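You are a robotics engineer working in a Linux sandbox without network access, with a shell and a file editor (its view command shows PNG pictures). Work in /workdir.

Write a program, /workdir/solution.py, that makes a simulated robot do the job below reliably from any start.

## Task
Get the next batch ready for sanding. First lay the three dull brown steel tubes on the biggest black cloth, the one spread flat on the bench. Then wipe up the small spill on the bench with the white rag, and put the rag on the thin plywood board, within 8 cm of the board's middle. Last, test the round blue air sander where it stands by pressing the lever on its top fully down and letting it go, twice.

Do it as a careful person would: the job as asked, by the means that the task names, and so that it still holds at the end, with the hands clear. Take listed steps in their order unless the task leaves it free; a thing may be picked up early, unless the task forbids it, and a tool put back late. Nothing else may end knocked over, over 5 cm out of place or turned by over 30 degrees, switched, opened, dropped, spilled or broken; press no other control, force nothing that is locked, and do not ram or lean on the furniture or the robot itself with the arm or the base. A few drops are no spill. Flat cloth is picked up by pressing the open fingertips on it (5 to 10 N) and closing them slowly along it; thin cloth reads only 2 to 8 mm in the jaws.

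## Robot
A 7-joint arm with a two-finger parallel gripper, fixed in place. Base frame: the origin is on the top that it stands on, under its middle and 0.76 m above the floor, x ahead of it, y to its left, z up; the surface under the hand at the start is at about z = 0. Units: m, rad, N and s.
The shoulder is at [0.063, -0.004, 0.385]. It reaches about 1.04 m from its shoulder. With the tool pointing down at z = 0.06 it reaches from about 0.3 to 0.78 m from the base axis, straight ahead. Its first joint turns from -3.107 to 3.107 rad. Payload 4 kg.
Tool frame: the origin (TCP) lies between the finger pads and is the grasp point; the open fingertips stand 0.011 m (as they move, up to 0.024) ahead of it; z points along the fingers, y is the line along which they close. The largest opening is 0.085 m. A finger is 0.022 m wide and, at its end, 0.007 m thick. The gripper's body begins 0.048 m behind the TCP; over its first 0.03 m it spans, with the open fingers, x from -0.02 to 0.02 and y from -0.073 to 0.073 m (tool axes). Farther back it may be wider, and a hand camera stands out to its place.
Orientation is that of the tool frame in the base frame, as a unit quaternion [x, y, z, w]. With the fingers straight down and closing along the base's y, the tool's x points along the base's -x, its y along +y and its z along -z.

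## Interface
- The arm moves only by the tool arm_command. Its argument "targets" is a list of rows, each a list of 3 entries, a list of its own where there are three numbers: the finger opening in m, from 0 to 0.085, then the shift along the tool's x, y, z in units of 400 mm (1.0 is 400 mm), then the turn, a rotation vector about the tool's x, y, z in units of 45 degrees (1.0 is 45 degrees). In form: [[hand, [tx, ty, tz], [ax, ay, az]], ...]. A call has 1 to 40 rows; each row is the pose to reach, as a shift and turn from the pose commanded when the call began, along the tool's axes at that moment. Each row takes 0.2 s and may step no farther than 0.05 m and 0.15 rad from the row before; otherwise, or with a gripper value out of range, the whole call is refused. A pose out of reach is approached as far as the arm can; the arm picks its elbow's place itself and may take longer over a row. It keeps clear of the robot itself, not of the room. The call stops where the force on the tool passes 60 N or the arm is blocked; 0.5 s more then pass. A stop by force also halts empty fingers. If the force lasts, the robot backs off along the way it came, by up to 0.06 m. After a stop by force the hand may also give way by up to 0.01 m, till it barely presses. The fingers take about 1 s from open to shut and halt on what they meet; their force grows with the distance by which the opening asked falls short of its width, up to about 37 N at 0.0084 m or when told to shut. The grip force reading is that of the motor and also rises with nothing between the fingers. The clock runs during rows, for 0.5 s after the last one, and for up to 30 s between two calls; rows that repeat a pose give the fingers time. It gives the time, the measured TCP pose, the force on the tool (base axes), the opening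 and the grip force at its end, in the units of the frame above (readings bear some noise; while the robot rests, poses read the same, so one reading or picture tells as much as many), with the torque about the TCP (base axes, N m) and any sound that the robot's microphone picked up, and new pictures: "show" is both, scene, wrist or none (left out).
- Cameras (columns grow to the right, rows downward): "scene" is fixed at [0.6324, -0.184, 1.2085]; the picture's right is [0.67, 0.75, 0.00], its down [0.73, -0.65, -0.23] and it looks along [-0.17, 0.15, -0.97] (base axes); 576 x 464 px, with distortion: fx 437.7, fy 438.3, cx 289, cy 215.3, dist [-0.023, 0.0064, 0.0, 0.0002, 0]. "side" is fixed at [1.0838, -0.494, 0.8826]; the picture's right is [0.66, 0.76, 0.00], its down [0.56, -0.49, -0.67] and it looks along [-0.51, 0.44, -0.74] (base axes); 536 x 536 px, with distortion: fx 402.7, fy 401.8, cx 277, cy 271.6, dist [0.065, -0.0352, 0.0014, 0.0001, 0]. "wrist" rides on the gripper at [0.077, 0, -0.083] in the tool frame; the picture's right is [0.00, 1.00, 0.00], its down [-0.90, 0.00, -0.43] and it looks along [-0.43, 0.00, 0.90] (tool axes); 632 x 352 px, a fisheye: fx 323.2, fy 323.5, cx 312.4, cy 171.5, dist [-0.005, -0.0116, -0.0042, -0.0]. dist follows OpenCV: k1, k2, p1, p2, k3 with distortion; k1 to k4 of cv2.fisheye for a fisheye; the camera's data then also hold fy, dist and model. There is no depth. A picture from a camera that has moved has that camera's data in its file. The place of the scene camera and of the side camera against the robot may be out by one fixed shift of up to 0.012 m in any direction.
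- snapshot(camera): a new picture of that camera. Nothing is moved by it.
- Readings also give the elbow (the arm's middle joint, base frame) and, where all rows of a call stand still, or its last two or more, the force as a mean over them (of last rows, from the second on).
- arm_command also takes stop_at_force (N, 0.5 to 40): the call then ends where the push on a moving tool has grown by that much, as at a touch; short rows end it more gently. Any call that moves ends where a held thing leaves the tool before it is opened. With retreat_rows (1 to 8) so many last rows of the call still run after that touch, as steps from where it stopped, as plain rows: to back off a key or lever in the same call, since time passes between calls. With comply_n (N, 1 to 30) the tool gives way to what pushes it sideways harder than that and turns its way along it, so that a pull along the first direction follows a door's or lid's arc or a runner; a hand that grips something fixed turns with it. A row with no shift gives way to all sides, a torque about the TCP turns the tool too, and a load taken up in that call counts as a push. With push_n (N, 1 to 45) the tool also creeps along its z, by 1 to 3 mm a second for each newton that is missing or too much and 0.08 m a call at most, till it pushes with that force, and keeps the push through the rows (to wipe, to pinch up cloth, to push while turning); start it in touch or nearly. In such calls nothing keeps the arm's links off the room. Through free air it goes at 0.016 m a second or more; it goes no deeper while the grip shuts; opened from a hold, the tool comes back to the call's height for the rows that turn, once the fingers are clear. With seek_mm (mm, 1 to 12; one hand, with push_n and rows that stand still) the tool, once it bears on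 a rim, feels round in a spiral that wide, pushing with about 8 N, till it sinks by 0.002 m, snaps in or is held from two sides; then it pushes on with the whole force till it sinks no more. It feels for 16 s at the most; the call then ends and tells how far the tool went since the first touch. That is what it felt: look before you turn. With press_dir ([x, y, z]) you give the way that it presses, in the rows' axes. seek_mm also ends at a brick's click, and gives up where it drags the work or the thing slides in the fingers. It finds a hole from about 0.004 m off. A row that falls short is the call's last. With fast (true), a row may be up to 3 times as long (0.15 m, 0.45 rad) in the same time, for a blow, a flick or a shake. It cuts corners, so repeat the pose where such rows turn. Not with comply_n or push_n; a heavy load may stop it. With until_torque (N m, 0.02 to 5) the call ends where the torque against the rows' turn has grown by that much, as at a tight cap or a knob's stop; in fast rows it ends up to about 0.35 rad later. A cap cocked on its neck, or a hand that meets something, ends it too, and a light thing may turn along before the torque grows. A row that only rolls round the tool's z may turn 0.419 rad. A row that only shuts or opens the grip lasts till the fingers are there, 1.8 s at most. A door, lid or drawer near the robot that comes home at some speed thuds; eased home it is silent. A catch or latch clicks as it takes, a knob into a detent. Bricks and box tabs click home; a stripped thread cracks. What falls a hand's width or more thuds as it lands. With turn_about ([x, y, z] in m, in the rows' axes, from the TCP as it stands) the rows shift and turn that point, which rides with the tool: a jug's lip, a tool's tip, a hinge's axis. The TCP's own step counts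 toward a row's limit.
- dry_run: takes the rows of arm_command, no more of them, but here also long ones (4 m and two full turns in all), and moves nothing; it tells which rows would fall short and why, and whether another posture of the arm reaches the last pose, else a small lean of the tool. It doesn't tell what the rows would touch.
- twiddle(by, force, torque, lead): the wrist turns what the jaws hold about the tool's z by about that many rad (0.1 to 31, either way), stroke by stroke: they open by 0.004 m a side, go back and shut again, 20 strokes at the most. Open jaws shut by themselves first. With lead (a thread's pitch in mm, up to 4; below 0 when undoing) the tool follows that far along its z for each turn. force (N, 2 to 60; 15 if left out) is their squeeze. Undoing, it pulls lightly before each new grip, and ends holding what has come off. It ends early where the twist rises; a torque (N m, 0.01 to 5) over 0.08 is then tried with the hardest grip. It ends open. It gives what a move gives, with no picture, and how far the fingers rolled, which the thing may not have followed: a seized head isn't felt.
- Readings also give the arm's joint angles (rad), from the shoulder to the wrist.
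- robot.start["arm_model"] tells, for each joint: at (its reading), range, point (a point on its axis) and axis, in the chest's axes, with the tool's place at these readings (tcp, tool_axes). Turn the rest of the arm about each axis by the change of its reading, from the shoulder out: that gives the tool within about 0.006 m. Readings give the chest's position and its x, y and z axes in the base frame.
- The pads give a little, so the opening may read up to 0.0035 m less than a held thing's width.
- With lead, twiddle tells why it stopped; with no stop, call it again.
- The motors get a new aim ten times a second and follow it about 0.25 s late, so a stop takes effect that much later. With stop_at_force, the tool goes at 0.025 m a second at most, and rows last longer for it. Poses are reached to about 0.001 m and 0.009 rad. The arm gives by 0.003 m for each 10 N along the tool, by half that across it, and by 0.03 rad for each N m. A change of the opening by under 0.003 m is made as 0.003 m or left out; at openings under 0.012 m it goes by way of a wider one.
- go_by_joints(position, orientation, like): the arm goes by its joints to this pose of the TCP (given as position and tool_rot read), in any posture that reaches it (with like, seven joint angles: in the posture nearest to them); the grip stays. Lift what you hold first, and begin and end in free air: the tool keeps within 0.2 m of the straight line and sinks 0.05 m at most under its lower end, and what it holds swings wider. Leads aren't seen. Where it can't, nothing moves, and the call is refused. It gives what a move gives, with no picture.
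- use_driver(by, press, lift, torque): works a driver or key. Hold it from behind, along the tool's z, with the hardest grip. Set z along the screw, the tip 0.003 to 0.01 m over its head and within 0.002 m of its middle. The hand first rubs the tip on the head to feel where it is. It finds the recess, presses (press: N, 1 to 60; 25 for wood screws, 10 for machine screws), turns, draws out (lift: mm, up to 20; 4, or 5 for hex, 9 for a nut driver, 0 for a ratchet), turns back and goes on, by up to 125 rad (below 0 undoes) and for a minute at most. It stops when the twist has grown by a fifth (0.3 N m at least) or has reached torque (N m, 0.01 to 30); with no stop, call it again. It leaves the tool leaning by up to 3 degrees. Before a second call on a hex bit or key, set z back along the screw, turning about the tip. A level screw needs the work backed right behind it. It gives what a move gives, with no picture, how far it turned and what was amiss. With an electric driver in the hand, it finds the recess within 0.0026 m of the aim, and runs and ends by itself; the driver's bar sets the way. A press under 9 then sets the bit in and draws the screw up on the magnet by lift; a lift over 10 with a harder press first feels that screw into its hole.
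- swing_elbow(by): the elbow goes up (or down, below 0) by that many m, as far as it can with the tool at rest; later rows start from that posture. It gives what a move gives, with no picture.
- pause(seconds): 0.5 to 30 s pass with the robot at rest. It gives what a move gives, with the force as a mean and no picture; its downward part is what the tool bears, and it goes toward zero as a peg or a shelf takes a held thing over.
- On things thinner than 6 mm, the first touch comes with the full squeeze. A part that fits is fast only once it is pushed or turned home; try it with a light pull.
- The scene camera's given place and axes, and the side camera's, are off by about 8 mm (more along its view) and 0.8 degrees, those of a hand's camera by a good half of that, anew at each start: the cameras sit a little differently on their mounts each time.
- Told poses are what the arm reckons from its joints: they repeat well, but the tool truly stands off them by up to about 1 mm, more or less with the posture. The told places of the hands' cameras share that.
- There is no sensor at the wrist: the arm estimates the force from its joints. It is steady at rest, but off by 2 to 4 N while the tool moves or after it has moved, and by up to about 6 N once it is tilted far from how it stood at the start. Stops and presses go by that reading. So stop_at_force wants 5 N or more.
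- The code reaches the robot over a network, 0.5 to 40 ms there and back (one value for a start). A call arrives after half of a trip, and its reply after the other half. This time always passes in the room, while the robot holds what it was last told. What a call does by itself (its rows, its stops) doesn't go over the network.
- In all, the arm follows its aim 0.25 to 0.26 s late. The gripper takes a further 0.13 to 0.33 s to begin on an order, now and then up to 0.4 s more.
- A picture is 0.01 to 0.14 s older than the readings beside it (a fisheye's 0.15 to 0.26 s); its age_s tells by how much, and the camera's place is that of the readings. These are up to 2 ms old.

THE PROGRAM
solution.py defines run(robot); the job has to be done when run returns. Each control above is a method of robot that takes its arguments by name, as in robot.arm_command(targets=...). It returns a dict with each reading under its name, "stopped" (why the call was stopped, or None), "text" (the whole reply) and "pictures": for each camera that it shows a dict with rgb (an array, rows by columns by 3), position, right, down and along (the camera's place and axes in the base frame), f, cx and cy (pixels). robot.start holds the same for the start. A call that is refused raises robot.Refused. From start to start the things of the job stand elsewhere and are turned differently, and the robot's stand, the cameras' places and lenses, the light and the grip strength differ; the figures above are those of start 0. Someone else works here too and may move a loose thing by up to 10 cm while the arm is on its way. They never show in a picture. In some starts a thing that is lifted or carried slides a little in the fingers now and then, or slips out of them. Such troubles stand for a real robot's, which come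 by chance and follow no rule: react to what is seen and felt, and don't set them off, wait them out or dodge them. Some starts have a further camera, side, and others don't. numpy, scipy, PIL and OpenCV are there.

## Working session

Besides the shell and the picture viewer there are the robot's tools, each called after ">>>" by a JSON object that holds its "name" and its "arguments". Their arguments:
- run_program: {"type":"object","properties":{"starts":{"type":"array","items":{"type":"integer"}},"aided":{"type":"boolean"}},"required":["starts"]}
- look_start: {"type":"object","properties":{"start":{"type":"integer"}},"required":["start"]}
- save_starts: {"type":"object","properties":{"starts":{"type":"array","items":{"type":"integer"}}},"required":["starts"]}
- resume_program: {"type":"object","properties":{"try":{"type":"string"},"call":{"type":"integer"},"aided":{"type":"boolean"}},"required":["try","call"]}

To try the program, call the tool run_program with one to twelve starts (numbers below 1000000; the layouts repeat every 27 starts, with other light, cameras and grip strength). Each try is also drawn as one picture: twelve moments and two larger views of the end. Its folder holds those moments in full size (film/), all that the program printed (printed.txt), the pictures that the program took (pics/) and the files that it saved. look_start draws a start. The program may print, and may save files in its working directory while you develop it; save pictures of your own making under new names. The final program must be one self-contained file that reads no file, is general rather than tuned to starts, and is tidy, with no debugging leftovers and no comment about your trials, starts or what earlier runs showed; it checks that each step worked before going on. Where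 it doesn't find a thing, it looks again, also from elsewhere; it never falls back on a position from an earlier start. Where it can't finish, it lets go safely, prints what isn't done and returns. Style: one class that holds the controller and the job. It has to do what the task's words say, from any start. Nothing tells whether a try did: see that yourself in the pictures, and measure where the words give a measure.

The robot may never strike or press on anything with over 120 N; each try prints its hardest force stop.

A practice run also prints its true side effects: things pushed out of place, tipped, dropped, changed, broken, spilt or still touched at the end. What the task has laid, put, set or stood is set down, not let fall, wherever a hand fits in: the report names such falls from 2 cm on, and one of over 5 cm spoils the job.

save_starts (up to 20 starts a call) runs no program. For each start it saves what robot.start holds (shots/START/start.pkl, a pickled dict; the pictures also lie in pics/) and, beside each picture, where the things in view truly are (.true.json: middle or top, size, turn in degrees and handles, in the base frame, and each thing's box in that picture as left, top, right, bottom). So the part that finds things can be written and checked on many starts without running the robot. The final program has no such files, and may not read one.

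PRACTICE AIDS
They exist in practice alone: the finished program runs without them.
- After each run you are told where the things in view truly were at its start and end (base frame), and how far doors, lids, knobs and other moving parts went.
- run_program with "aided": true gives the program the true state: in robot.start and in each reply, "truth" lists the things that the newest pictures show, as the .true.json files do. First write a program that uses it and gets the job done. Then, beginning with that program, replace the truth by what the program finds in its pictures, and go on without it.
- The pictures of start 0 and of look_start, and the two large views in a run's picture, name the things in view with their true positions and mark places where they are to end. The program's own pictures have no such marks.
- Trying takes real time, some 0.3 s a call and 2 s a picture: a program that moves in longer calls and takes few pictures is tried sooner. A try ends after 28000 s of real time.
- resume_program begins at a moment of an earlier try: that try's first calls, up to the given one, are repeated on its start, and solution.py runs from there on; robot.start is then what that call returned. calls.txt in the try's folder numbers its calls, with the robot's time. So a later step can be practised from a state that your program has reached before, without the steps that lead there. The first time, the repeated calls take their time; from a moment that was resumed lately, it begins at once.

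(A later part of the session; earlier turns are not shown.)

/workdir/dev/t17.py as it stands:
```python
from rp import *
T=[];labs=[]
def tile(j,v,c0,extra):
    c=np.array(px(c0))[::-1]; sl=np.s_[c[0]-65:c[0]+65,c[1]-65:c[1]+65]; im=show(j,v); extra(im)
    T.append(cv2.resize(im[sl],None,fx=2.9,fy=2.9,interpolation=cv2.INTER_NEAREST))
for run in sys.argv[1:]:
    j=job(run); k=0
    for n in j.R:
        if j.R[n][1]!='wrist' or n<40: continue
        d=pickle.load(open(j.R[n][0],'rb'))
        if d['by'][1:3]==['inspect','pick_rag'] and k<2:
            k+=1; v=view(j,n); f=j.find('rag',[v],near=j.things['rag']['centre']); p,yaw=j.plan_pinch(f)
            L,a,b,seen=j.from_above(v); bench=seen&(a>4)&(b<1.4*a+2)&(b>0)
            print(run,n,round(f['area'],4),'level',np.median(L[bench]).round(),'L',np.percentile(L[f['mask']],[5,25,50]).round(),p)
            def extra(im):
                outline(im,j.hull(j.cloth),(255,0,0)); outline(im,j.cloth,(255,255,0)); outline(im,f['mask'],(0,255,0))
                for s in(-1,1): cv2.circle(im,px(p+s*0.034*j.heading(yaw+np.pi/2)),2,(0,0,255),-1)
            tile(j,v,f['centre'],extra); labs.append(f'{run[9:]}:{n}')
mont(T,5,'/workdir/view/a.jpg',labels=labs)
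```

>>> {"name": "run_program", "arguments": {"starts": [134756,760882,547761,381920,915632,72981,664309,128457,503118,847265,39604,718843]}}

```text
start 134756: the program ran to its end; ended at 258 s after 158 calls; force stops 0; side effects: none; picture: runs/018_start134756/film.png
truly, at the start (base frame, m): dull steel tube middle [0.861, 0.276, 0.006], turned -66.0 degrees; black work cloth middle [0.404, 0.318, 0.001], its own corners [[0.051, 0.54, 0.001], [0.105, 0.115, 0.001], [0.733, 0.19, 0.001], [0.725, 0.548, 0.001]], 100% lying open; dull steel tube middle [0.617, -0.007, 0.006], turned 2.0 degrees; dull steel tube middle [0.587, -0.07, 0.006], turned 0.0 degrees; white rag middle [0.278, 0.115, 0.011], its own corners [[0.121, 0.116, 0.002], [0.2, 0.057, 0.001], [0.452, 0.034, 0.001], [0.335, 0.219, 0.001]], 90% lying open; plywood offcut middle [0.599, -0.212, 0.005], turned -91.0 degrees; sander lever middle [0.18, -0.271, 0.107], turned to -11.0 degrees (shut -11.0, open 1.0); sanding block middle [0.35, -0.24, 0.015], turned -10.0 degrees
truly, at the end (base frame, m): dull steel tube middle [0.515, 0.283, 0.007], turned 180.0 degrees; black work cloth middle [0.404, 0.318, 0.001], its own corners [[0.051, 0.54, 0.001], [0.106, 0.114, 0.001], [0.73, 0.191, 0.001], [0.725, 0.548, 0.001]], 100% lying open; dull steel tube middle [0.481, 0.379, 0.007], turned 0.0 degrees; dull steel tube middle [0.492, 0.331, 0.007], turned 0.0 degrees; white rag middle [0.625, -0.217, 0.021], its own corners [[0.622, -0.173, 0.011], [0.646, -0.256, 0.009], [0.695, -0.336, 0.01], [0.64, -0.131, 0.004]], 50% lying open; plywood offcut middle [0.599, -0.212, 0.005], turned -91.0 degrees; sander lever middle [0.181, -0.273, 0.107], turned to -11.0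 degrees (shut -11.0, open 1.0); air sander middle [0.181, -0.285, 0.058], turned -91.0 degrees; sander pad middle [0.181, -0.262, 0.008], turned to 1.4 degrees (shut 0.0, open 360.0); used P240 sanding disc middle [0.181, -0.262, 0.0], turned -90.0 degrees; blow gun trigger middle [0.27, -0.466, 0.011], turned to -0.0 degrees (shut 0.0, open 15.0); sanding block middle [0.35, -0.241, 0.015], turned -10.0 degrees; blow gun middle [0.3, -0.446, 0.011], turned -90.0 degrees; black air hose middle [0.428, -0.534, 0.011]; pressure knob middle [0.536, -0.623, 0.218], turned to 210.0 degrees (shut 0.0, open 270.0); red air valve middle [0.506, -0.67, 0.309], turned to 0.0 degrees (shut 90.0, open 0.0)
truly, parts that move: sander lever turns from -11 (shut) to 1 (open) degrees: -11 at the start, -11 to 1 on the way, -11 at the end; red air valve turns from 90 (shut) to 0 (open) degrees: 0 at the start, 0 to 0 on the way, 0 at the end; pressure knob turns from 0 (shut) to 270 (open) degrees: 210 at the start, 210 to 210 on the way, 210 at the end; sander pad turns from 0 (shut) to 360 (open) degrees: -0 at the start, -0 to 5.9 on the way, 1.4 at the end; blow gun trigger turns from 0 (shut) to 15 (open) degrees: -0 at the start, -0 to -0 on the way, -0 at the end
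The job is done.

start 760882: the program ran to its end; ended at 252 s after 143 calls; force stops 0; side effects: none; picture: runs/018_start760882/film.png
truly, at the start (base frame, m): dull steel tube middle [0.161, 0.262, 0.006], turned 153.0 degrees; black work cloth middle [0.267, -0.363, 0.001], its own corners [[0.36, -0.77, 0.001], [0.623, -0.431, 0.001], [0.125, -0.04, 0.001], [-0.123, -0.299, 0.001]], 100% lying open; dull steel tube middle [0.417, -0.035, 0.006], turned 135.0 degrees; dull steel tube middle [0.412, 0.04, 0.006], turned 135.0 degrees; white rag middle [0.5, -0.309, 0.011], its own corners [[0.611, -0.421, 0.002], [0.596, -0.323, 0.001], [0.435, -0.129, 0.001], [0.386, -0.342, 0.001]], 90% lying open; plywood offcut middle [0.566, 0.141, 0.005], turned 135.0 degrees; sander lever middle [0.842, -0.105, 0.107], turned to -11.0 degrees (shut -11.0, open 1.0); sanded steel tube middle [0.272, -0.607, 0.018], turned 122.0 degrees; sanded steel tube middle [0.274, -0.598, 0.007], turned 122.0 degrees; sanded steel tube middle [0.256, -0.606, 0.018], turned 122.0 degrees; sanded steel tube middle [0.261, -0.602, 0.007], turned 122.0 degrees; sanded steel tube middle [0.248, -0.618, 0.018], turned 122.0 degrees; sanded steel tube middle [0.247, -0.604, 0.007], turned 122.0 degrees; sanded steel tube middle [0.229, -0.626, 0.028], turned 122.0 degrees; sanded steel tube middle [0.237, -0.625, 0.017], turned 122.0 degrees; sanded steel tube middle [0.228, -0.636, 0.017], turned 122.0 degrees
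truly, at the end (base frame, m): dull steel tube middle [0.167, -0.346, 0.007], turned 120.0 degrees; black work cloth middle [0.267, -0.363, 0.001], its own corners [[0.36, -0.77, 0.001], [0.623, -0.431, 0.001], [0.125, -0.04, 0.001], [-0.122, -0.299, 0.001]], 100% lying open; dull steel tube middle [0.212, -0.331, 0.007], turned 120.0 degrees; dull steel tube middle [0.25, -0.307, 0.007], turned 120.0 degrees; white rag middle [0.591, 0.155, 0.021], its own corners [[0.709, 0.156, 0.0], [0.635, 0.218, 0.009], [0.519, 0.234, 0.005], [0.572, 0.068, 0.009]], 59% lying open; plywood offcut middle [0.566, 0.141, 0.005], turned 135.0 degrees; sander lever middle [0.846, -0.105, 0.107], turned to -11.0 degrees (shut -11.0, open 1.0); sanding block middle [0.699, -0.001, 0.015], turned 125.0 degrees; air sander middle [0.856, -0.097, 0.058], turned 42.0 degrees; sander pad middle [0.838, -0.113, 0.008], turned to 3.4 degrees (shut 0.0, open 360.0); used P240 sanding disc middle [0.838, -0.113, 0.0], turned 45.0 degrees; blow gun trigger middle [0.917, 0.096, 0.011], turned to -0.0 degrees (shut 0.0, open 15.0)
truly, parts that move: sander lever turns from -11 (shut) to 1 (open) degrees: -11 at the start, -11 to 1 on the way, -11 at the end; sander pad turns from 0 (shut) to 360 (open) degrees: -0 at the start, -1.3 to 3.5 on the way, 3.4 at the end; pressure knob turns from 0 (shut) to 270 (open) degrees: 210 at the start, 210 to 210 on the way, 210 at the end; red air valve turns from 90 (shut) to 0 (open) degrees: 0 at the start, 0 to 0 on the way, 0 at the end; blow gun trigger turns from 0 (shut) to 15 (open) degrees: -0 at the start, -0 to -0 on the way, -0 at the end
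The job is done.

start 547761: the program ran to its end; ended at 221 s after 132 calls; force stops 0; side effects: none; picture: runs/018_start547761/film.png
truly, at the start (base frame, m): dull steel tube middle [0.218, 0.312, 0.006], turned 63.0 degrees; black work cloth middle [0.267, -0.363, 0.001], its own corners [[0.36, -0.77, 0.001], [0.623, -0.431, 0.001], [0.125, -0.04, 0.001], [-0.123, -0.299, 0.001]], 100% lying open; dull steel tube middle [0.417, -0.035, 0.006], turned 135.0 degrees; dull steel tube middle [0.412, 0.04, 0.006], turned 135.0 degrees; white rag middle [0.5, -0.309, 0.011], its own corners [[0.611, -0.421, 0.002], [0.596, -0.323, 0.001], [0.435, -0.129, 0.001], [0.386, -0.342, 0.001]], 90% lying open; plywood offcut middle [0.566, 0.141, 0.005], turned 135.0 degrees; sander lever middle [0.842, -0.105, 0.107], turned to -11.0 degrees (shut -11.0, open 1.0)
truly, at the end (base frame, m): dull steel tube middle [0.24, -0.294, 0.007], turned -40.0 degrees; black work cloth middle [0.267, -0.363, 0.001], its own corners [[0.36, -0.77, 0.001], [0.623, -0.431, 0.001], [0.125, -0.04, 0.001], [-0.122, -0.299, 0.001]], 100% lying open; dull steel tube middle [0.215, -0.331, 0.007], turned 140.0 degrees; dull steel tube middle [0.203, -0.377, 0.007], turned 140.0 degrees; white rag middle [0.543, 0.151, 0.029], its own corners [[0.463, 0.172, 0.012], [0.491, 0.108, 0.06], [0.639, 0.082, 0.006], [0.543, 0.242, 0.008]], 49% lying open; plywood offcut middle [0.566, 0.141, 0.005], turned 135.0 degrees; sander lever middle [0.845, -0.106, 0.107], turned to -11.0 degrees (shut -11.0, open 1.0); sanding block middle [0.703, -0.005, 0.015], turned 128.0 degrees; air sander middle [0.854, -0.097, 0.058], turned 43.0 degrees; sander pad middle [0.837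, -0.113, 0.008], turned to 2.1 degrees (shut 0.0, open 360.0); used P240 sanding disc middle [0.837, -0.113, 0.0], turned 45.0 degrees; blow gun trigger middle [0.917, 0.096, 0.011], turned to -0.0 degrees (shut 0.0, open 15.0)
truly, parts that move: sander lever turns from -11 (shut) to 1 (open) degrees: -11 at the start, -11 to 1 on the way, -11 at the end; sander pad turns from 0 (shut) to 360 (open) degrees: -0 at the start, -1.7 to 5.6 on the way, 2.1 at the end; pressure knob turns from 0 (shut) to 270 (open) degrees: 210 at the start, 210 to 210 on the way, 210 at the end; red air valve turns from 90 (shut) to 0 (open) degrees: 0 at the start, 0 to 0 on the way, 0 at the end; blow gun trigger turns from 0 (shut) to 15 (open) degrees: -0 at the start, -0 to -0 on the way, -0 at the end; deburrer switch turns from 0 (shut) to 60 (open) degrees: 0 at the start, 0 to 0 on the way, 0 at the end
The job is done.

start 381920: the program ran to its end; ended at 212 s after 126 calls; force stops 0; side effects: none; picture: runs/018_start381920/film.png
truly, at the start (base frame, m): dull steel tube middle [0.881, 0.163, 0.006], turned -150.0 degrees; black work cloth middle [0.504, 0.368, 0.001], its own corners [[0.151, 0.59, 0.001], [0.205, 0.165, 0.001], [0.833, 0.24, 0.001], [0.825, 0.598, 0.001]], 100% lying open; dull steel tube middle [0.63, 0.03, 0.006], turned 0.0 degrees; dull steel tube middle [0.687, -0.02, 0.006], turned 0.0 degrees; white rag middle [0.378, 0.165, 0.011], its own corners [[0.221, 0.166, 0.002], [0.3, 0.107, 0.001], [0.552, 0.084, 0.001], [0.435, 0.269, 0.001]], 90% lying open; plywood offcut middle [0.65, -0.2, 0.005], turned 0.0 degrees; sander lever middle [0.28, -0.221, 0.107], turned to -11.0 degrees (shut -11.0, open 1.0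); sanding block middle [0.45, -0.19, 0.015], turned -10.0 degrees
truly, at the end (base frame, m): dull steel tube middle [0.587, 0.439, 0.007], turned 170.0 degrees; black work cloth middle [0.505, 0.368, 0.001], its own corners [[0.151, 0.589, 0.001], [0.21, 0.163, 0.001], [0.833, 0.24, 0.001], [0.825, 0.598, 0.001]], 100% lying open; dull steel tube middle [0.588, 0.392, 0.007], turned -10.0 degrees; dull steel tube middle [0.565, 0.355, 0.007], turned -10.0 degrees; white rag middle [0.659, -0.222, 0.024], its own corners [[0.693, -0.184, 0.01], [0.62, -0.232, 0.009], [0.57, -0.183, 0.011], [0.729, -0.277, 0.009]], 37% lying open; plywood offcut middle [0.65, -0.2, 0.005], turned 0.0 degrees; sander lever middle [0.281, -0.222, 0.107], turned to -11.0 degrees (shut -11.0, open 1.0); air sander middle [0.281, -0.235, 0.058], turned -90.0 degrees; sander pad middle [0.28, -0.211, 0.008], turned to 0.2 degrees (shut 0.0, open 360.0); used P240 sanding disc middle [0.28, -0.211, 0.0], turned -90.0 degrees; sanding block middle [0.45, -0.191, 0.015], turned -10.0 degrees; blow gun trigger middle [0.37, -0.416, 0.011], turned to -0.0 degrees (shut 0.0, open 15.0); blow gun middle [0.4, -0.396, 0.011], turned -90.0 degrees; black air hose middle [0.528, -0.484, 0.011]
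truly, parts that move: sander lever turns from -11 (shut) to 1 (open) degrees: -11 at the start, -11 to 1 on the way, -11 at the end; red air valve turns from 90 (shut) to 0 (open) degrees: 0 at the start, 0 to 0 on the way, 0 at the end; pressure knob turns from 0 (shut) to 270 (open) degrees: 210 at the start, 210 to 210 on the way, 210 at the end; sander pad turns from 0 (shut) to 360 (open) degrees: -0 at the start, -0.3 to 5.9 on the way, 0.2 at the end; blow gun trigger turns from 0 (shut) to 15 (open) degrees: -0 at the start, -0 to -0 on the way, -0 at the end
The job is done.

start 915632: the program ran to its end; ended at 249 s after 148 calls; force stops 0; side effects: none; picture: runs/018_start915632/film.png
truly, at the start (base frame, m): dull steel tube middle [0.99, 0.06, 0.006], turned -56.0 degrees; black work cloth middle [0.454, 0.318, 0.001], its own corners [[0.101, 0.54, 0.001], [0.155, 0.115, 0.001], [0.783, 0.19, 0.001], [0.775, 0.548, 0.001]], 100% lying open; dull steel tube middle [0.58, -0.02, 0.006], turned 0.0 degrees; dull steel tube middle [0.637, -0.07, 0.006], turned 0.0 degrees; white rag middle [0.328, 0.115, 0.011], its own corners [[0.171, 0.116, 0.002], [0.25, 0.057, 0.001], [0.502, 0.034, 0.001], [0.385, 0.219, 0.001]], 90% lying open; plywood offcut middle [0.6, -0.25, 0.005], turned 0.0 degrees; sander lever middle [0.23, -0.271, 0.107], turned to -11.0 degrees (shut -11.0, open 1.0); sanding block middle [0.4, -0.24, 0.015], turned -10.0 degrees
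truly, at the end (base frame, m): dull steel tube middle [0.527, 0.285, 0.007], turned 0.0 degrees; black work cloth middle [0.454, 0.318, 0.001], its own corners [[0.101, 0.54, 0.001], [0.155, 0.114, 0.001], [0.783, 0.19, 0.001], [0.775, 0.548, 0.001]], 100% lying open; dull steel tube middle [0.54, 0.332, 0.007], turned 0.0 degrees; dull steel tube middle [0.528, 0.38, 0.007], turned 0.0 degrees; white rag middle [0.623, -0.254, 0.02], its own corners [[0.712, -0.194, 0.013], [0.615, -0.209, 0.011], [0.472, -0.316, 0.0], [0.682, -0.319, 0.009]], 62% lying open; plywood offcut middle [0.6, -0.25, 0.005], turned 0.0 degrees; sander lever middle [0.232, -0.274, 0.107], turned to -11.0 degrees (shut -11.0, open 1.0); air sander middle [0.232, -0.287, 0.058], turned -90.0 degrees; sander pad middle [0.232, -0.263, 0.008], turned to -0.0 degrees (shut 0.0, open 360.0); used P240 sanding disc middle [0.232, -0.263, 0.0], turned -90.0 degrees; sanding block middle [0.401, -0.252, 0.015], turned -5.0 degrees; blow gun trigger middle [0.32, -0.466, 0.011], turned to -0.0 degrees (shut 0.0, open 15.0); blow gun middle [0.35, -0.446, 0.011], turned -90.0 degrees; black air hose middle [0.478, -0.534, 0.011]
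truly, parts that move: sander lever turns from -11 (shut) to 1 (open) degrees: -11 at the start, -11 to 1 on the way, -11 at the end; red air valve turns from 90 (shut) to 0 (open) degrees: 0 at the start, 0 to 0 on the way, 0 at the end; pressure knob turns from 0 (shut) to 270 (open) degrees: 210 at the start, 210 to 210 on the way, 210 at the end; sander pad turns from 0 (shut) to 360 (open) degrees: -0 at the start, -0.7 to 1.9 on the way, -0 at the end; blow gun trigger turns from 0 (shut) to 15 (open) degrees: -0 at the start, -0 to -0 on the way, -0 at the end
The job is done.

start 72981: the program ran to its end; ended at 238 s after 142 calls; force stops 0; side effects: none; picture: runs/018_start72981/film.png
truly, at the start (base frame, m): dull steel tube middle [0.922, 0.215, 0.006], turned 129.0 degrees; black work cloth middle [0.404, 0.318, 0.001], its own corners [[0.051, 0.54, 0.001], [0.105, 0.115, 0.001], [0.733, 0.19, 0.001], [0.725, 0.548, 0.001]], 100% lying open; dull steel tube middle [0.518, -0.081, 0.006], turned -87.0 degrees; dull steel tube middle [0.704, -0.077, 0.006], turned 1.0 degrees; white rag middle [0.278, 0.115, 0.011], its own corners [[0.121, 0.116, 0.002], [0.2, 0.057, 0.001], [0.452, 0.034, 0.001], [0.335, 0.219, 0.001]], 90% lying open; plywood offcut middle [0.686, -0.212, 0.005], turned 85.0 degrees; sander lever middle [0.18, -0.271, 0.107], turned to -11.0 degrees (shut -11.0, open 1.0); sanding block middle [0.35, -0.24, 0.015], turned -10.0 degrees; air sander middle [0.18, -0.284, 0.058], turned -90.0 degrees; sander pad middle [0.18, -0.26, 0.008], turned to -0.0 degrees (shut 0.0, open 360.0); used P240 sanding disc middle [0.18, -0.26, 0.0], turned -90.0 degrees; blow gun middle [0.3, -0.446, 0.011], turned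 -90.0 degrees; blow gun trigger middle [0.27, -0.466, 0.011], turned to -0.0 degrees (shut 0.0, open 15.0); pressure knob middle [0.536, -0.623, 0.218], turned to 210.0 degrees (shut 0.0, open 270.0); black air hose middle [0.428, -0.534, 0.011]; red air valve middle [0.506, -0.67, 0.309], turned to 0.0 degrees (shut 90.0, open 0.0)
truly, at the end (base frame, m): dull steel tube middle [0.496, 0.379, 0.007], turned 170.0 degrees; black work cloth middle [0.404, 0.317, 0.001], its own corners [[0.051, 0.54, 0.001], [0.105, 0.114, 0.001], [0.733, 0.19, 0.001], [0.72, 0.548, 0.001]], 100% lying open; dull steel tube middle [0.474, 0.332, 0.007], turned 170.0 degrees; dull steel tube middle [0.453, 0.296, 0.007], turned -10.0 degrees; white rag middle [0.681, -0.182, 0.02], its own corners [[0.62, -0.069, 0.005], [0.602, -0.166, 0.01], [0.747, -0.342, 0.019], [0.751, -0.13, 0.011]], 71% lying open; plywood offcut middle [0.686, -0.212, 0.005], turned 85.0 degrees; sander lever middle [0.181, -0.274, 0.107], turned to -11.0 degrees (shut -11.0, open 1.0); air sander middle [0.18, -0.286, 0.058], turned -91.0 degrees; sander pad middle [0.181, -0.263, 0.008], turned to 1.6 degrees (shut 0.0, open 360.0); used P240 sanding disc middle [0.181, -0.263, 0.0], turned -90.0 degrees; blow gun trigger middle [0.27, -0.466, 0.011], turned to -0.0 degrees (shut 0.0, open 15.0); sanding block middle [0.35, -0.243, 0.015], turned -9.0 degrees; blow gun middle [0.3, -0.446, 0.011], turned -90.0 degrees; black air hose middle [0.428, -0.534, 0.011]; pressure knob middle [0.536, -0.623, 0.218], turned to 210.0 degrees (shut 0.0, open 270.0); red air valve middle [0.506, -0.67, 0.309], turned to 0.0 degrees (shut 90.0, open 0.0)
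truly, parts that move: sander lever turns from -11 (shut) to 1 (open) degrees: -11 at the start, -11 to 1 on the way, -11 at the end; sander pad turns from 0 (shut) to 360 (open) degrees: -0 at the start, -0 to 5.4 on the way, 1.6 at the end; blow gun trigger turns from 0 (shut) to 15 (open) degrees: -0 at the start, -0 to -0 on the way, -0 at the end; pressure knob turns from 0 (shut) to 270 (open) degrees: 210 at the start, 210 to 210 on the way, 210 at the end; red air valve turns from 90 (shut) to 0 (open) degrees: 0 at the start, 0 to 0 on the way, 0 at the end
The job is done.

start 664309: the program ran to its end; ended at 251 s after 156 calls; force stops 0; side effects: none; picture: runs/018_start664309/film.png
truly, at the start (base frame, m): dull steel tube middle [0.905, 0.129, 0.006], turned -92.0 degrees; black work cloth middle [0.504, 0.317, 0.001], its own corners [[0.151, 0.54, 0.001], [0.205, 0.114, 0.001], [0.833, 0.19, 0.001], [0.825, 0.548, 0.001]], 100% lying open; dull steel tube middle [0.717, 0.011, 0.006], turned 3.0 degrees; dull steel tube middle [0.687, -0.07, 0.006], turned 0.0 degrees; white rag middle [0.378, 0.115, 0.011], its own corners [[0.221, 0.116, 0.002], [0.3, 0.057, 0.001], [0.552, 0.034, 0.001], [0.435, 0.219, 0.001]], 90% lying open; plywood offcut middle [0.801, -0.212, 0.005], turned 96.0 degrees; sander lever middle [0.28, -0.271, 0.107], turned to -11.0 degrees (shut -11.0, open 1.0); sanding block middle [0.45, -0.24, 0.015], turned -10.0 degrees; air sander middle [0.28, -0.284, 0.058], turned -90.0 degrees; sander pad middle [0.28, -0.26, 0.008], turned to -0.0 degrees (shut 0.0, open 360.0); used P240 sanding disc middle [0.28, -0.26, 0.0], turned -90.0 degrees
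truly, at the end (base frame, m): dull steel tube middle [0.577, 0.282, 0.007], turned 179.0 degrees; black work cloth middle [0.504, 0.317, 0.001], its own corners [[0.151, 0.54, 0.001], [0.205, 0.114, 0.001], [0.832, 0.191, 0.001], [0.825, 0.548, 0.001]], 100% lying open; dull steel tube middle [0.575, 0.378, 0.007], turned 0.0 degrees; dull steel tube middle [0.575, 0.331, 0.007], turned 0.0 degrees; white rag middle [0.821, -0.203, 0.022], its own corners [[0.814, -0.185, 0.015], [0.823, -0.249, 0.009], [0.865, -0.324, 0.002], [0.858, -0.128, 0.009]], 55% lying open; plywood offcut middle [0.801, -0.212, 0.005], turned 96.0 degrees; sander lever middle [0.28, -0.273, 0.107], turned to -11.0 degrees (shut -11.0, open 1.0); air sander middle [0.28, -0.285, 0.058], turned -93.0 degrees; sander pad middle [0.281, -0.262, 0.008], turned to 3.0 degrees (shut 0.0, open 360.0); used P240 sanding disc middle [0.281, -0.262, 0.0], turned -90.0 degrees; sanding block middle [0.449, -0.252, 0.015], turned -6.0 degrees; blow gun trigger middle [0.37, -0.466, 0.011], turned to -0.0 degrees (shut 0.0, open 15.0); blow gun middle [0.4, -0.446, 0.011], turned -90.0 degrees
truly, parts that move: sander lever turns from -11 (shut) to 1 (open) degrees: -11 at the start, -11 to 1 on the way, -11 at the end; sander pad turns from 0 (shut) to 360 (open) degrees: -0 at the start, -0 to 7.3 on the way, 3 at the end; red air valve turns from 90 (shut) to 0 (open) degrees: 0 at the start, 0 to 0 on the way, 0 at the end; pressure knob turns from 0 (shut) to 270 (open) degrees: 210 at the start, 210 to 210 on the way, 210 at the end; blow gun trigger turns from 0 (shut) to 15 (open) degrees: -0 at the start, -0 to -0 on the way, -0 at the end
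The job is done.

start 128457: the program ran to its end; ended at 226 s after 144 calls; force stops 0; side effects: none; picture: runs/018_start128457/film.png
truly, at the start (base frame, m): dull steel tube middle [0.868, 0.257, 0.007], turned 135.0 degrees; black work cloth middle [0.504, 0.367, 0.001], its own corners [[0.151, 0.59, 0.001], [0.205, 0.164, 0.001], [0.833, 0.24, 0.001], [0.825, 0.598, 0.001]], 100% lying open; dull steel tube middle [0.63, 0.03, 0.006], turned 0.0 degrees; dull steel tube middle [0.687, -0.02, 0.006], turned 0.0 degrees; white rag middle [0.378, 0.165, 0.011], its own corners [[0.221, 0.166, 0.002], [0.3, 0.107, 0.001], [0.552, 0.084, 0.001], [0.435, 0.269, 0.001]], 90% lying open; plywood offcut middle [0.817, -0.138, 0.005], turned 90.0 degrees; sander lever middle [0.28, -0.221, 0.107], turned to -11.0 degrees (shut -11.0, open 1.0); sanding block middle [0.45, -0.19, 0.015], turned -10.0 degrees
truly, at the end (base frame, m): dull steel tube middle [0.526, 0.335, 0.007], turned 169.0 degrees; black work cloth middle [0.505, 0.368, 0.001], its own corners [[0.151, 0.589, 0.001], [0.209, 0.163, 0.001], [0.835, 0.242, 0.001], [0.826, 0.597, 0.001]], 100% lying open; dull steel tube middle [0.565, 0.38, 0.007], turned -10.0 degrees; dull steel tube middle [0.539, 0.347, 0.007], turned -10.0 degrees; white rag middle [0.827, -0.125, 0.024], its own corners [[0.88, -0.076, 0.01], [0.812, -0.148, 0.01], [0.813, -0.208, 0.012], [0.866, -0.05, 0.009]], 45% lying open; plywood offcut middle [0.817, -0.138, 0.005], turned 90.0 degrees; sander lever middle [0.281, -0.223, 0.107], turned to -11.0 degrees (shut -11.0, open 1.0); air sander middle [0.281, -0.235, 0.058], turned -91.0 degrees; sander pad middle [0.281, -0.212, 0.008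], turned to 1.2 degrees (shut 0.0, open 360.0); used P240 sanding disc middle [0.281, -0.212, 0.0], turned -90.0 degrees; sanding block middle [0.45, -0.191, 0.015], turned -10.0 degrees; blow gun trigger middle [0.37, -0.416, 0.011], turned to -0.0 degrees (shut 0.0, open 15.0); blow gun middle [0.4, -0.396, 0.011], turned -90.0 degrees; black air hose middle [0.528, -0.484, 0.011]; pressure knob middle [0.636, -0.573, 0.218], turned to 210.0 degrees (shut 0.0, open 270.0)
truly, parts that move: sander lever turns from -11 (shut) to 1 (open) degrees: -11 at the start, -11 to 1 on the way, -11 at the end; red air valve turns from 90 (shut) to 0 (open) degrees: 0 at the start, 0 to 0 on the way, 0 at the end; pressure knob turns from 0 (shut) to 270 (open) degrees: 210 at the start, 210 to 210 on the way, 210 at the end; sander pad turns from 0 (shut) to 360 (open) degrees: -0 at the start, -0 to 5.4 on the way, 1.2 at the end; blow gun trigger turns from 0 (shut) to 15 (open) degrees: -0 at the start, -0 to -0 on the way, -0 at the end
The job is done.

start 503118: the program ran to its end; ended at 274 s after 172 calls; force stops 0; side effects: none; picture: runs/018_start503118/film.png
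truly, at the start (base frame, m): dull steel tube middle [0.922, 0.215, 0.006], turned 129.0 degrees; black work cloth middle [0.404, 0.318, 0.001], its own corners [[0.051, 0.54, 0.001], [0.105, 0.115, 0.001], [0.733, 0.19, 0.001], [0.725, 0.548, 0.001]], 100% lying open; dull steel tube middle [0.518, -0.081, 0.006], turned -87.0 degrees; dull steel tube middle [0.704, -0.077, 0.006], turned 1.0 degrees; white rag middle [0.278, 0.115, 0.011], its own corners [[0.121, 0.116, 0.002], [0.2, 0.057, 0.001], [0.452, 0.034, 0.001], [0.335, 0.219, 0.001]], 90% lying open; plywood offcut middle [0.686, -0.212, 0.005], turned 85.0 degrees; sander lever middle [0.18, -0.271, 0.107], turned to -11.0 degrees (shut -11.0, open 1.0); pressure knob middle [0.536, -0.623, 0.218], turned to 210.0 degrees (shut 0.0, open 270.0); blow gun middle [0.3, -0.446, 0.011], turned -90.0 degrees; red air valve middle [0.506, -0.67, 0.309], turned to 0.0 degrees (shut 90.0, open 0.0); blow gun trigger middle [0.27, -0.466, 0.011], turned to -0.0 degrees (shut 0.0, open 15.0); sanding block middle [0.35, -0.24, 0.015], turned -10.0 degrees; black air hose middle [0.428, -0.534, 0.011]; air sander middle [0.18, -0.284, 0.058], turned -90.0 degrees; sander pad middle [0.18, -0.26, 0.008], turned to -0.0 degrees (shut 0.0, open 360.0); used P240 sanding disc middle [0.18, -0.26, 0.0], turned -90.0 degrees
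truly, at the end (base frame, m): dull steel tube middle [0.517, 0.367, 0.007], turned 170.0 degrees; black work cloth middle [0.404, 0.318, 0.001], its own corners [[0.051, 0.54, 0.001], [0.107, 0.114, 0.001], [0.733, 0.19, 0.001], [0.725, 0.548, 0.001]], 100% lying open; dull steel tube middle [0.476, 0.332, 0.007], turned 170.0 degrees; dull steel tube middle [0.478, 0.284, 0.007], turned -10.0 degrees; white rag middle [0.713, -0.197, 0.021], its own corners [[0.7, -0.16, 0.014], [0.722, -0.238, 0.012], [0.75, -0.32, 0.006], [0.753, -0.108, 0.024]], 49% lying open; plywood offcut middle [0.686, -0.212, 0.005], turned 85.0 degrees; sander lever middle [0.182, -0.273, 0.107], turned to -11.0 degrees (shut -11.0, open 1.0); air sander middle [0.182, -0.286, 0.058], turned -86.0 degrees; sander pad middle [0.181, -0.262, 0.008], turned to -3.2 degrees (shut 0.0, open 360.0); used P240 sanding disc middle [0.181, -0.262, 0.0], turned -90.0 degrees; blow gun trigger middle [0.27, -0.466, 0.011], turned to -0.0 degrees (shut 0.0, open 15.0); sanding block middle [0.35, -0.247, 0.015], turned -6.0 degrees; blow gun middle [0.3, -0.446, 0.011], turned -90.0 degrees; black air hose middle [0.428, -0.534, 0.011]; pressure knob middle [0.536, -0.623, 0.218], turned to 210.0 degrees (shut 0.0, open 270.0); red air valve middle [0.506, -0.67, 0.309], turned to 0.0 degrees (shut 90.0, open 0.0)
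truly, parts that move: sander lever turns from -11 (shut) to 1 (open) degrees: -11 at the start, -11 to 1 on the way, -11 at the end; pressure knob turns from 0 (shut) to 270 (open) degrees: 210 at the start, 210 to 210 on the way, 210 at the end; red air valve turns from 90 (shut) to 0 (open) degrees: 0 at the start, 0 to 0 on the way, 0 at the end; blow gun trigger turns from 0 (shut) to 15 (open) degrees: -0 at the start, -0 to -0 on the way, -0 at the end; sander pad turns from 0 (shut) to 360 (open) degrees: -0 at the start, -3.2 to 2.5 on the way, -3.2 at the end
The job is done.

start 847265: the program ran to its end; ended at 210 s after 130 calls; force stops 0; side effects: none; picture: runs/018_start847265/film.png
truly, at the start (base frame, m): dull steel tube middle [0.881, 0.163, 0.006], turned -150.0 degrees; black work cloth middle [0.504, 0.368, 0.001], its own corners [[0.151, 0.59, 0.001], [0.205, 0.165, 0.001], [0.833, 0.24, 0.001], [0.825, 0.598, 0.001]], 100% lying open; dull steel tube middle [0.63, 0.03, 0.006], turned 0.0 degrees; dull steel tube middle [0.687, -0.02, 0.006], turned 0.0 degrees; white rag middle [0.378, 0.165, 0.011], its own corners [[0.221, 0.166, 0.002], [0.3, 0.107, 0.001], [0.552, 0.084, 0.001], [0.435, 0.269, 0.001]], 90% lying open; plywood offcut middle [0.65, -0.2, 0.005], turned 0.0 degrees; sander lever middle [0.28, -0.221, 0.107], turned to -11.0 degrees (shut -11.0, open 1.0); sanded steel tube middle [0.329, 0.537, 0.018], turned -13.0 degrees; sanded steel tube middle [0.333, 0.529, 0.007], turned -13.0 degrees; sanded steel tube middle [0.34, 0.548, 0.018], turned -13.0 degrees; sanded steel tube middle [0.338, 0.562, 0.018], turned -13.0 degrees; sanded steel tube middle [0.345, 0.581, 0.028], turned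 -13.0 degrees; sanded steel tube middle [0.34, 0.575, 0.017], turned -13.0 degrees; sanded steel tube middle [0.333, 0.604, 0.017], turned -14.0 degrees
truly, at the end (base frame, m): dull steel tube middle [0.585, 0.32, 0.007], turned 170.0 degrees; black work cloth middle [0.507, 0.367, 0.001], its own corners [[0.15, 0.582, 0.001], [0.222, 0.161, 0.001], [0.833, 0.24, 0.001], [0.825, 0.598, 0.001]], 100% lying open; dull steel tube middle [0.584, 0.393, 0.007], turned -10.0 degrees; dull steel tube middle [0.585, 0.355, 0.007], turned -10.0 degrees; white rag middle [0.644, -0.225, 0.021], its own corners [[0.704, -0.241, 0.01], [0.608, -0.223, 0.01], [0.537, -0.208, 0.0], [0.721, -0.264, 0.013]], 45% lying open; plywood offcut middle [0.65, -0.2, 0.005], turned 0.0 degrees; sander lever middle [0.28, -0.223, 0.107], turned to -11.0 degrees (shut -11.0, open 1.0); air sander middle [0.281, -0.235, 0.058], turned -89.0 degrees; sander pad middle [0.28, -0.212, 0.008], turned to -0.8 degrees (shut 0.0, open 360.0); used P240 sanding disc middle [0.28, -0.212, 0.0], turned -90.0 degrees; sanding block middle [0.45, -0.192, 0.015], turned -11.0 degrees; blow gun trigger middle [0.37, -0.416, 0.011], turned to -0.0 degrees (shut 0.0, open 15.0); blow gun middle [0.4, -0.396, 0.011], turned -90.0 degrees; black air hose middle [0.528, -0.484, 0.011]; pressure knob middle [0.636, -0.573, 0.218], turned to 210.0 degrees (shut 0.0, open 270.0)
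truly, parts that move: sander lever turns from -11 (shut) to 1 (open) degrees: -11 at the start, -11 to 1 on the way, -11 at the end; red air valve turns from 90 (shut) to 0 (open) degrees: 0 at the start, 0 to 0 on the way, 0 at the end; pressure knob turns from 0 (shut) to 270 (open) degrees: 210 at the start, 210 to 210 on the way, 210 at the end; sander pad turns from 0 (shut) to 360 (open) degrees: -0 at the start, -1.3 to 6.7 on the way, -0.8 at the end; blow gun trigger turns from 0 (shut) to 15 (open) degrees: -0 at the start, -0 to -0 on the way, -0 at the end
The job is done.

start 39604: the program ran to its end; ended at 217 s after 131 calls; force stops 0; side effects: none; picture: runs/018_start39604/film.png
truly, at the start (base frame, m): dull steel tube middle [0.161, 0.262, 0.006], turned 153.0 degrees; black work cloth middle [0.267, -0.363, 0.001], its own corners [[0.36, -0.77, 0.001], [0.623, -0.431, 0.001], [0.125, -0.04, 0.001], [-0.123, -0.299, 0.001]], 100% lying open; dull steel tube middle [0.417, -0.035, 0.006], turned 135.0 degrees; dull steel tube middle [0.412, 0.04, 0.006], turned 135.0 degrees; white rag middle [0.5, -0.309, 0.011], its own corners [[0.61, -0.421, 0.002], [0.596, -0.323, 0.001], [0.435, -0.129, 0.001], [0.386, -0.342, 0.001]], 90% lying open; plywood offcut middle [0.566, 0.141, 0.005], turned 135.0 degrees; sander lever middle [0.842, -0.105, 0.107], turned to -11.0 degrees (shut -11.0, open 1.0); sanding block middle [0.7, -0.007, 0.015], turned 125.0 degrees
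truly, at the end (base frame, m): dull steel tube middle [0.193, -0.382, 0.007], turned 120.0 degrees; black work cloth middle [0.267, -0.363, 0.001], its own corners [[0.36, -0.77, 0.001], [0.623, -0.431, 0.001], [0.125, -0.04, 0.001], [-0.122, -0.299, 0.001]], 100% lying open; dull steel tube middle [0.214, -0.331, 0.007], turned 120.0 degrees; dull steel tube middle [0.251, -0.308, 0.007], turned 120.0 degrees; white rag middle [0.589, 0.162, 0.021], its own corners [[0.596, 0.216, 0.013], [0.615, 0.12, 0.009], [0.709, 0.099, 0.0], [0.562, 0.252, 0.009]], 52% lying open; plywood offcut middle [0.566, 0.141, 0.005], turned 135.0 degrees; sander lever middle [0.845, -0.105, 0.107], turned to -11.0 degrees (shut -11.0, open 1.0); sanding block middle [0.705, -0.002, 0.015], turned 123.0 degrees; air sander middle [0.854, -0.097, 0.058], turned 44.0 degrees; sander pad middle [0.837, -0.113, 0.008], turned to 1.8 degrees (shut 0.0, open 360.0); used P240 sanding disc middle [0.837, -0.113, 0.0], turned 45.0 degrees; blow gun trigger middle [0.917, 0.096, 0.011], turned to -0.0 degrees (shut 0.0, open 15.0)
truly, parts that move: sander lever turns from -11 (shut) to 1 (open) degrees: -11 at the start, -11 to 1 on the way, -11 at the end; sander pad turns from 0 (shut) to 360 (open) degrees: -0 at the start, -0 to 4.8 on the way, 1.8 at the end; pressure knob turns from 0 (shut) to 270 (open) degrees: 210 at the start, 210 to 210 on the way, 210 at the end; red air valve turns from 90 (shut) to 0 (open) degrees: 0 at the start, 0 to 0 on the way, 0 at the end; blow gun trigger turns from 0 (shut) to 15 (open) degrees: -0 at the start, -0 to -0 on the way, -0 at the end
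The job is done.

start 718843: the program ran to its end; ended at 221 s after 136 calls; force stops 0; side effects: none; picture: runs/018_start718843/film.png
truly, at the start (base frame, m): dull steel tube middle [0.161, 0.262, 0.006], turned 153.0 degrees; black work cloth middle [0.267, -0.363, 0.001], its own corners [[0.36, -0.77, 0.001], [0.623, -0.431, 0.001], [0.125, -0.04, 0.001], [-0.123, -0.299, 0.001]], 100% lying open; dull steel tube middle [0.417, -0.035, 0.006], turned 135.0 degrees; dull steel tube middle [0.412, 0.04, 0.006], turned 135.0 degrees; white rag middle [0.5, -0.309, 0.011], its own corners [[0.61, -0.421, 0.002], [0.596, -0.323, 0.001], [0.435, -0.129, 0.001], [0.386, -0.342, 0.001]], 90% lying open; plywood offcut middle [0.566, 0.141, 0.005], turned 135.0 degrees; sander lever middle [0.842, -0.105, 0.107], turned to -11.0 degrees (shut -11.0, open 1.0); sanding block middle [0.7, -0.007, 0.015], turned 125.0 degrees; air sander middle [0.851, -0.096, 0.058], turned 45.0 degrees; sander pad middle [0.834, -0.113, 0.008], turned to -0.0 degrees (shut 0.0, open 360.0); used P240 sanding disc middle [0.834, -0.113, 0.0], turned 45.0 degrees
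truly, at the end (base frame, m): dull steel tube middle [0.168, -0.344, 0.007], turned 130.0 degrees; black work cloth middle [0.267, -0.363, 0.001], its own corners [[0.36, -0.77, 0.001], [0.623, -0.43, 0.001], [0.125, -0.041, 0.001], [-0.122, -0.299, 0.001]], 100% lying open; dull steel tube middle [0.212, -0.329, 0.007], turned 130.0 degrees; dull steel tube middle [0.237, -0.294, 0.007], turned 130.0 degrees; white rag middle [0.572, 0.162, 0.021], its own corners [[0.573, 0.2, 0.011], [0.595, 0.108, 0.012], [0.619, 0.105, 0.009], [0.534, 0.256, 0.006]], 47% lying open; plywood offcut middle [0.566, 0.141, 0.005], turned 135.0 degrees; sander lever middle [0.847, -0.105, 0.107], turned to -11.0 degrees (shut -11.0, open 1.0); sanding block middle [0.703, -0.005, 0.015], turned 126.0 degrees; air sander middle [0.856, -0.096, 0.058], turned 46.0 degrees; sander pad middle [0.84, -0.113, 0.008], turned to -1.0 degrees (shut 0.0, open 360.0); used P240 sanding disc middle [0.84, -0.113, 0.0], turned 45.0 degrees; blow gun trigger middle [0.917, 0.096, 0.011], turned to -0.0 degrees (shut 0.0, open 15.0)
truly, parts that move: sander lever turns from -11 (shut) to 1 (open) degrees: -11 at the start, -11 to 1 on the way, -11 at the end; sander pad turns from 0 (shut) to 360 (open) degrees: -0 at the start, -4.3 to 0.2 on the way, -1 at the end; pressure knob turns from 0 (shut) to 270 (open) degrees: 210 at the start, 210 to 210 on the way, 210 at the end; blow gun trigger turns from 0 (shut) to 15 (open) degrees: -0 at the start, -0 to -0 on the way, -0 at the end
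The job is done.
```

```bash
cd /workdir/dev; awk '/grip_tube  True/{n++} n>=2' ../runs/018_start128457/log.txt | awk '{print} /lay_tubes  True/{exit}' | grep -v "look " | cut -c1-200 | sed 's/ q=\[[^]]*\]//'; for r in ../runs/018_*; do echo "$(basename $r) grips $(grep -c 'grip_tube  ' $r/log.txt) pinches $(grep -c plan_pinch $r/log.txt) rubs $(grep -c 'touch<rub\|glide<rub' $r/log.txt) smears $(grep find_smears $r/log.txt | awk '{printf "%s ",$3}') surveys $(grep -c 'travel<survey' $r/log.txt) press $(grep 'press_lever  ' $r/log.txt | awk '{printf "%s ",$3}') reach $(grep -c 'out of reach' $r/log.txt) snd $(grep -o 'thud\|left the tool\|slid' $r/log.txt | sort | uniq -c | tr '\n' ' ')"; done
```

```text
   > grip_tube  True
#34 move_tube<lay_tubes t=58.2 p=[0.5361, 0.344, 0.0664] F=[-0.6, 0.4, 0.7] w=0.0125 
#35 glide<touch t=61.2 p=[0.5363, 0.3443, 0.027] F=[-2.2, 0.0, 1.3] w=0.0125 ['touch']
#36 move_tube<lay_tubes t=63.1 p=[0.536, 0.344, 0.0271] F=[-1.4, 0.3, 0.9] w=0.0285 
#37 travel<lay_tubes t=65.7 p=[0.5199, 0.3324, 0.3477] F=[-0.6, 0.3, 1.4] w=0.0851 
   > update_tubes  [[0.5388, 0.346, 170.1, 0.7], [0.5655, 0.3826, 170.0, 0.6], [0.8698, 0.2596, 135.2, 0.5]]
   > plan_grasp  {'shape': [0.0, 0.0, -0.5585, 0.2443], 'firm': False}
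#41 travel<approach_tube t=70.4 p=[0.7903, 0.2922, 0.175] F=[-0.8, 0.3, 1.6] w=0.0851 
   > sight_along_tube  {'centre': [0.8663, 0.2588], 'angle': -0.7828}
   > plan_grasp  {'shape': [-0.015, 0.0, -0.5585, 0.2094], 'firm': False}
#43 travel<approach_tube t=71.9 p=[0.8244, 0.2831, 0.0609] F=[-1.6, 0.7, 1.8] w=0.0285 
   > sight_along_tube  {'centre': [0.8652, 0.2578], 'angle': -0.7864}
#45 grip_tube<move_tube t=73.0 p=[0.8335, 0.276, 0.044] F=[-1.7, 1.7, 2.1] w=0.0285 
#46 glide<touch t=74.9 p=[0.844, 0.2729, 0.0304] F=[-1.3, 0.3, 3.3] w=0.0285 ['touch']
#47 grip_tube<move_tube t=77.4 p=[0.8429, 0.2712, 0.0289] F=[-1.3, 0.9, 2.9] w=0.0129 
   > grip_tube  True
#48 move_tube<lay_tubes t=80.2 p=[0.7185, 0.0992, 0.0369] F=[-0.4, 0.5, 0.6] w=0.0129 
#49 glide<touch t=81.8 p=[0.7188, 0.0986, 0.0281] F=[-1.2, 1.2, 2.4] w=0.0129 ['touch']
#50 move_tube<lay_tubes t=83.5 p=[0.7183, 0.099, 0.0289] F=[-0.4, 1.5, 4.2] w=0.0285 
#51 travel<lay_tubes t=85.9 p=[0.7204, 0.0939, 0.3483] F=[-1.6, 0.0, 0.6] w=0.0851 
   > update_tubes  [[0.5709, 0.3814, 170.7, 0.6], [0.7527, 0.0991, 165.5, 0.5]]
   > plan_grasp  {'shape': [0.0, 0.0, 0.0, 0.0], 'firm': True}
#55 travel<approach_tube t=89.1 p=[0.7515, 0.1, 0.1936] F=[-0.7, 0.4, 1.0] w=0.0851 
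   > sight_along_tube  {'centre': [0.7462, 0.0977], 'angle': -0.2526}
   > plan_grasp  {'shape': [0.0, 0.0, 0.0, 0.0], 'firm': True}
#57 travel<approach_tube t=90.7 p=[0.7456, 0.0982, 0.0645] F=[-0.3, 0.2, 1.8] w=0.0277 
   > sight_along_tube  {'centre': [0.7461, 0.0972], 'angle': -0.2526}
#59 grip_tube<move_tube t=91.6 p=[0.7449, 0.0981, 0.0412] F=[-1.2, 0.5, 2.7] w=0.0277 
#60 glide<touch t=93.5 p=[0.7455, 0.0987, 0.0242] F=[-1.8, 0.5, 2.7] w=0.0277 ['touch']
#61 grip_tube<move_tube t=95.8 p=[0.7458, 0.0964, 0.0255] F=[-1.4, 0.6, 0.7] w=0.0125 
   > grip_tube  True
#62 move_tube<lay_tubes t=100.1 p=[0.5243, 0.3427, 0.0664] F=[-0.3, 0.4, 0.3] w=0.0125 
#63 glide<touch t=102.5 p=[0.5245, 0.3432, 0.0387] F=[-0.8, 0.5, 1.6] w=0.0125 ['touch']
#64 move_tube<lay_tubes t=104.4 p=[0.5246, 0.3431, 0.0386] F=[-0.6, 0.6, 1.3] w=0.0281 
#65 travel<lay_tubes t=107.1 p=[0.5109, 0.3329, 0.3477] F=[0.1, 0.4, -0.2] w=0.0851 
   > update_tubes  [[0.5646, 0.3827, 169.8, 0.6], [0.5252, 0.3368, 169.4, 0.5], [0.5408, 0.349, 169.4, 0.4]]
#69 travel<cloth_is_loaded t=109.9 p=[0.5259, 0.3433, 0.3772] F=[-1.1, 0.1, 0.9] w=0.0851 
   > lay_tubes  True
018_start128457 grips 4 pinches 2 rubs 2 smears [] [] []  surveys 3 press True True  reach 0 snd       2 thud 
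018_start134756 grips 4 pinches 2 rubs 2 smears [] [] [] []  surveys 3 press True True  reach 0 snd       2 thud 
018_start381920 grips 3 pinches 2 rubs 2 smears [] []  surveys 3 press True True  reach 0 snd       2 thud 
018_start39604 grips 3 pinches 2 rubs 2 smears [] [] []  surveys 3 press True True  reach 0 snd       2 thud 
018_start503118 grips 4 pinches 2 rubs 2 smears [] [] [] []  surveys 3 press True True  reach 0 snd       2 thud 
018_start547761 grips 3 pinches 2 rubs 2 smears [] [] []  surveys 3 press True True  reach 0 snd       2 thud 
018_start664309 grips 4 pinches 2 rubs 2 smears [] [] []  surveys 3 press True True  reach 0 snd       2 thud 
018_start718843 grips 3 pinches 2 rubs 2 smears [] [] []  surveys 3 press True True  reach 0 snd       2 thud 
018_start72981 grips 3 pinches 2 rubs 2 smears [] []  surveys 3 press True True  reach 0 snd       2 thud 
018_start760882 grips 3 pinches 2 rubs 4 smears arr(328, [] [] []  surveys 3 press True True  reach 0 snd       2 thud 
018_start847265 grips 3 pinches 2 rubs 2 smears [] [] []  surveys 3 press True True  reach 0 snd       2 thud 
018_start915632 grips 3 pinches 2 rubs 2 smears [] [] [] []  surveys 3 press True True  reach 0 snd       2 thud 
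```

```bash
cd /workdir/dev; python3 t17.py 018_start847265 018_start381920 018_start128457 018_start760882 018_start39604; grep -A9 -m1 plan_pinch ../runs/018_start847265/log.txt | cut -c1-170 | sed 's/ q=\[[^]]*\]//'
```

```text
018_start847265 62 0.042 level 34.0 L [65. 78. 86.] [0.392 0.12 ]
018_start847265 72 0.0392 level 33.0 L [62. 74. 82.] [0.4   0.104]
018_start381920 62 0.0419 level 31.0 L [62. 73. 81.] [0.4   0.112]
018_start381920 72 0.0392 level 29.0 L [58. 70. 77.] [0.4   0.104]
018_start128457 76 0.0422 level 31.0 L [62. 74. 81.] [0.4   0.112]
018_start128457 86 0.0385 level 30.0 L [59. 72. 78.] [0.4   0.096]
018_start760882 63 0.0426 level 26.0 L [55. 68. 75.] [ 0.528 -0.256]
018_start760882 73 0.0401 level 25.0 L [51. 64. 72.] [ 0.536 -0.248]
018_start39604 63 0.0423 level 28.0 L [58. 71. 78.] [ 0.528 -0.256]
018_start39604 73 0.0408 level 29.0 L [58. 72. 79.] [ 0.536 -0.248]
   > plan_pinch  [[0.392, 0.12], 1.394]
#63 travel<pinch t=101.6 p=[0.3909, 0.1198, 0.0936] F=[1.4, -2.2, -0.6] w=0.0603 
#64 look hand_view<pinch<pick_rag
   > still_there  True
#65 glide<pinch t=102.6 p=[0.3921, 0.1196, 0.0482] F=[0.4, -1.1, 0.0] w=0.0603 
#66 glide<touch t=105.0 p=[0.3916, 0.1199, 0.0204] F=[-0.6, -1.1, 2.0] w=0.0603 ['touch']
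#67 pinch<pick_rag t=113.3 p=[0.3928, 0.1212, 0.0258] F=[-1.7, -0.2, 7.0] w=0.0049 
#68 glide<draw_rag t=114.2 p=[0.3914, 0.1199, 0.0427] F=[1.3, -0.9, 0.1] w=0.0035 
#69 glide<draw_rag t=115.6 p=[0.3788, 0.0649, 0.0311] F=[-0.1, 0.1, -0.2] w=0.0035 
#70 set_opening<release_rag t=117.3 p=[0.3786, 0.0654, 0.031] F=[-0.6, 0.0, -0.3] w=0.0597 
```

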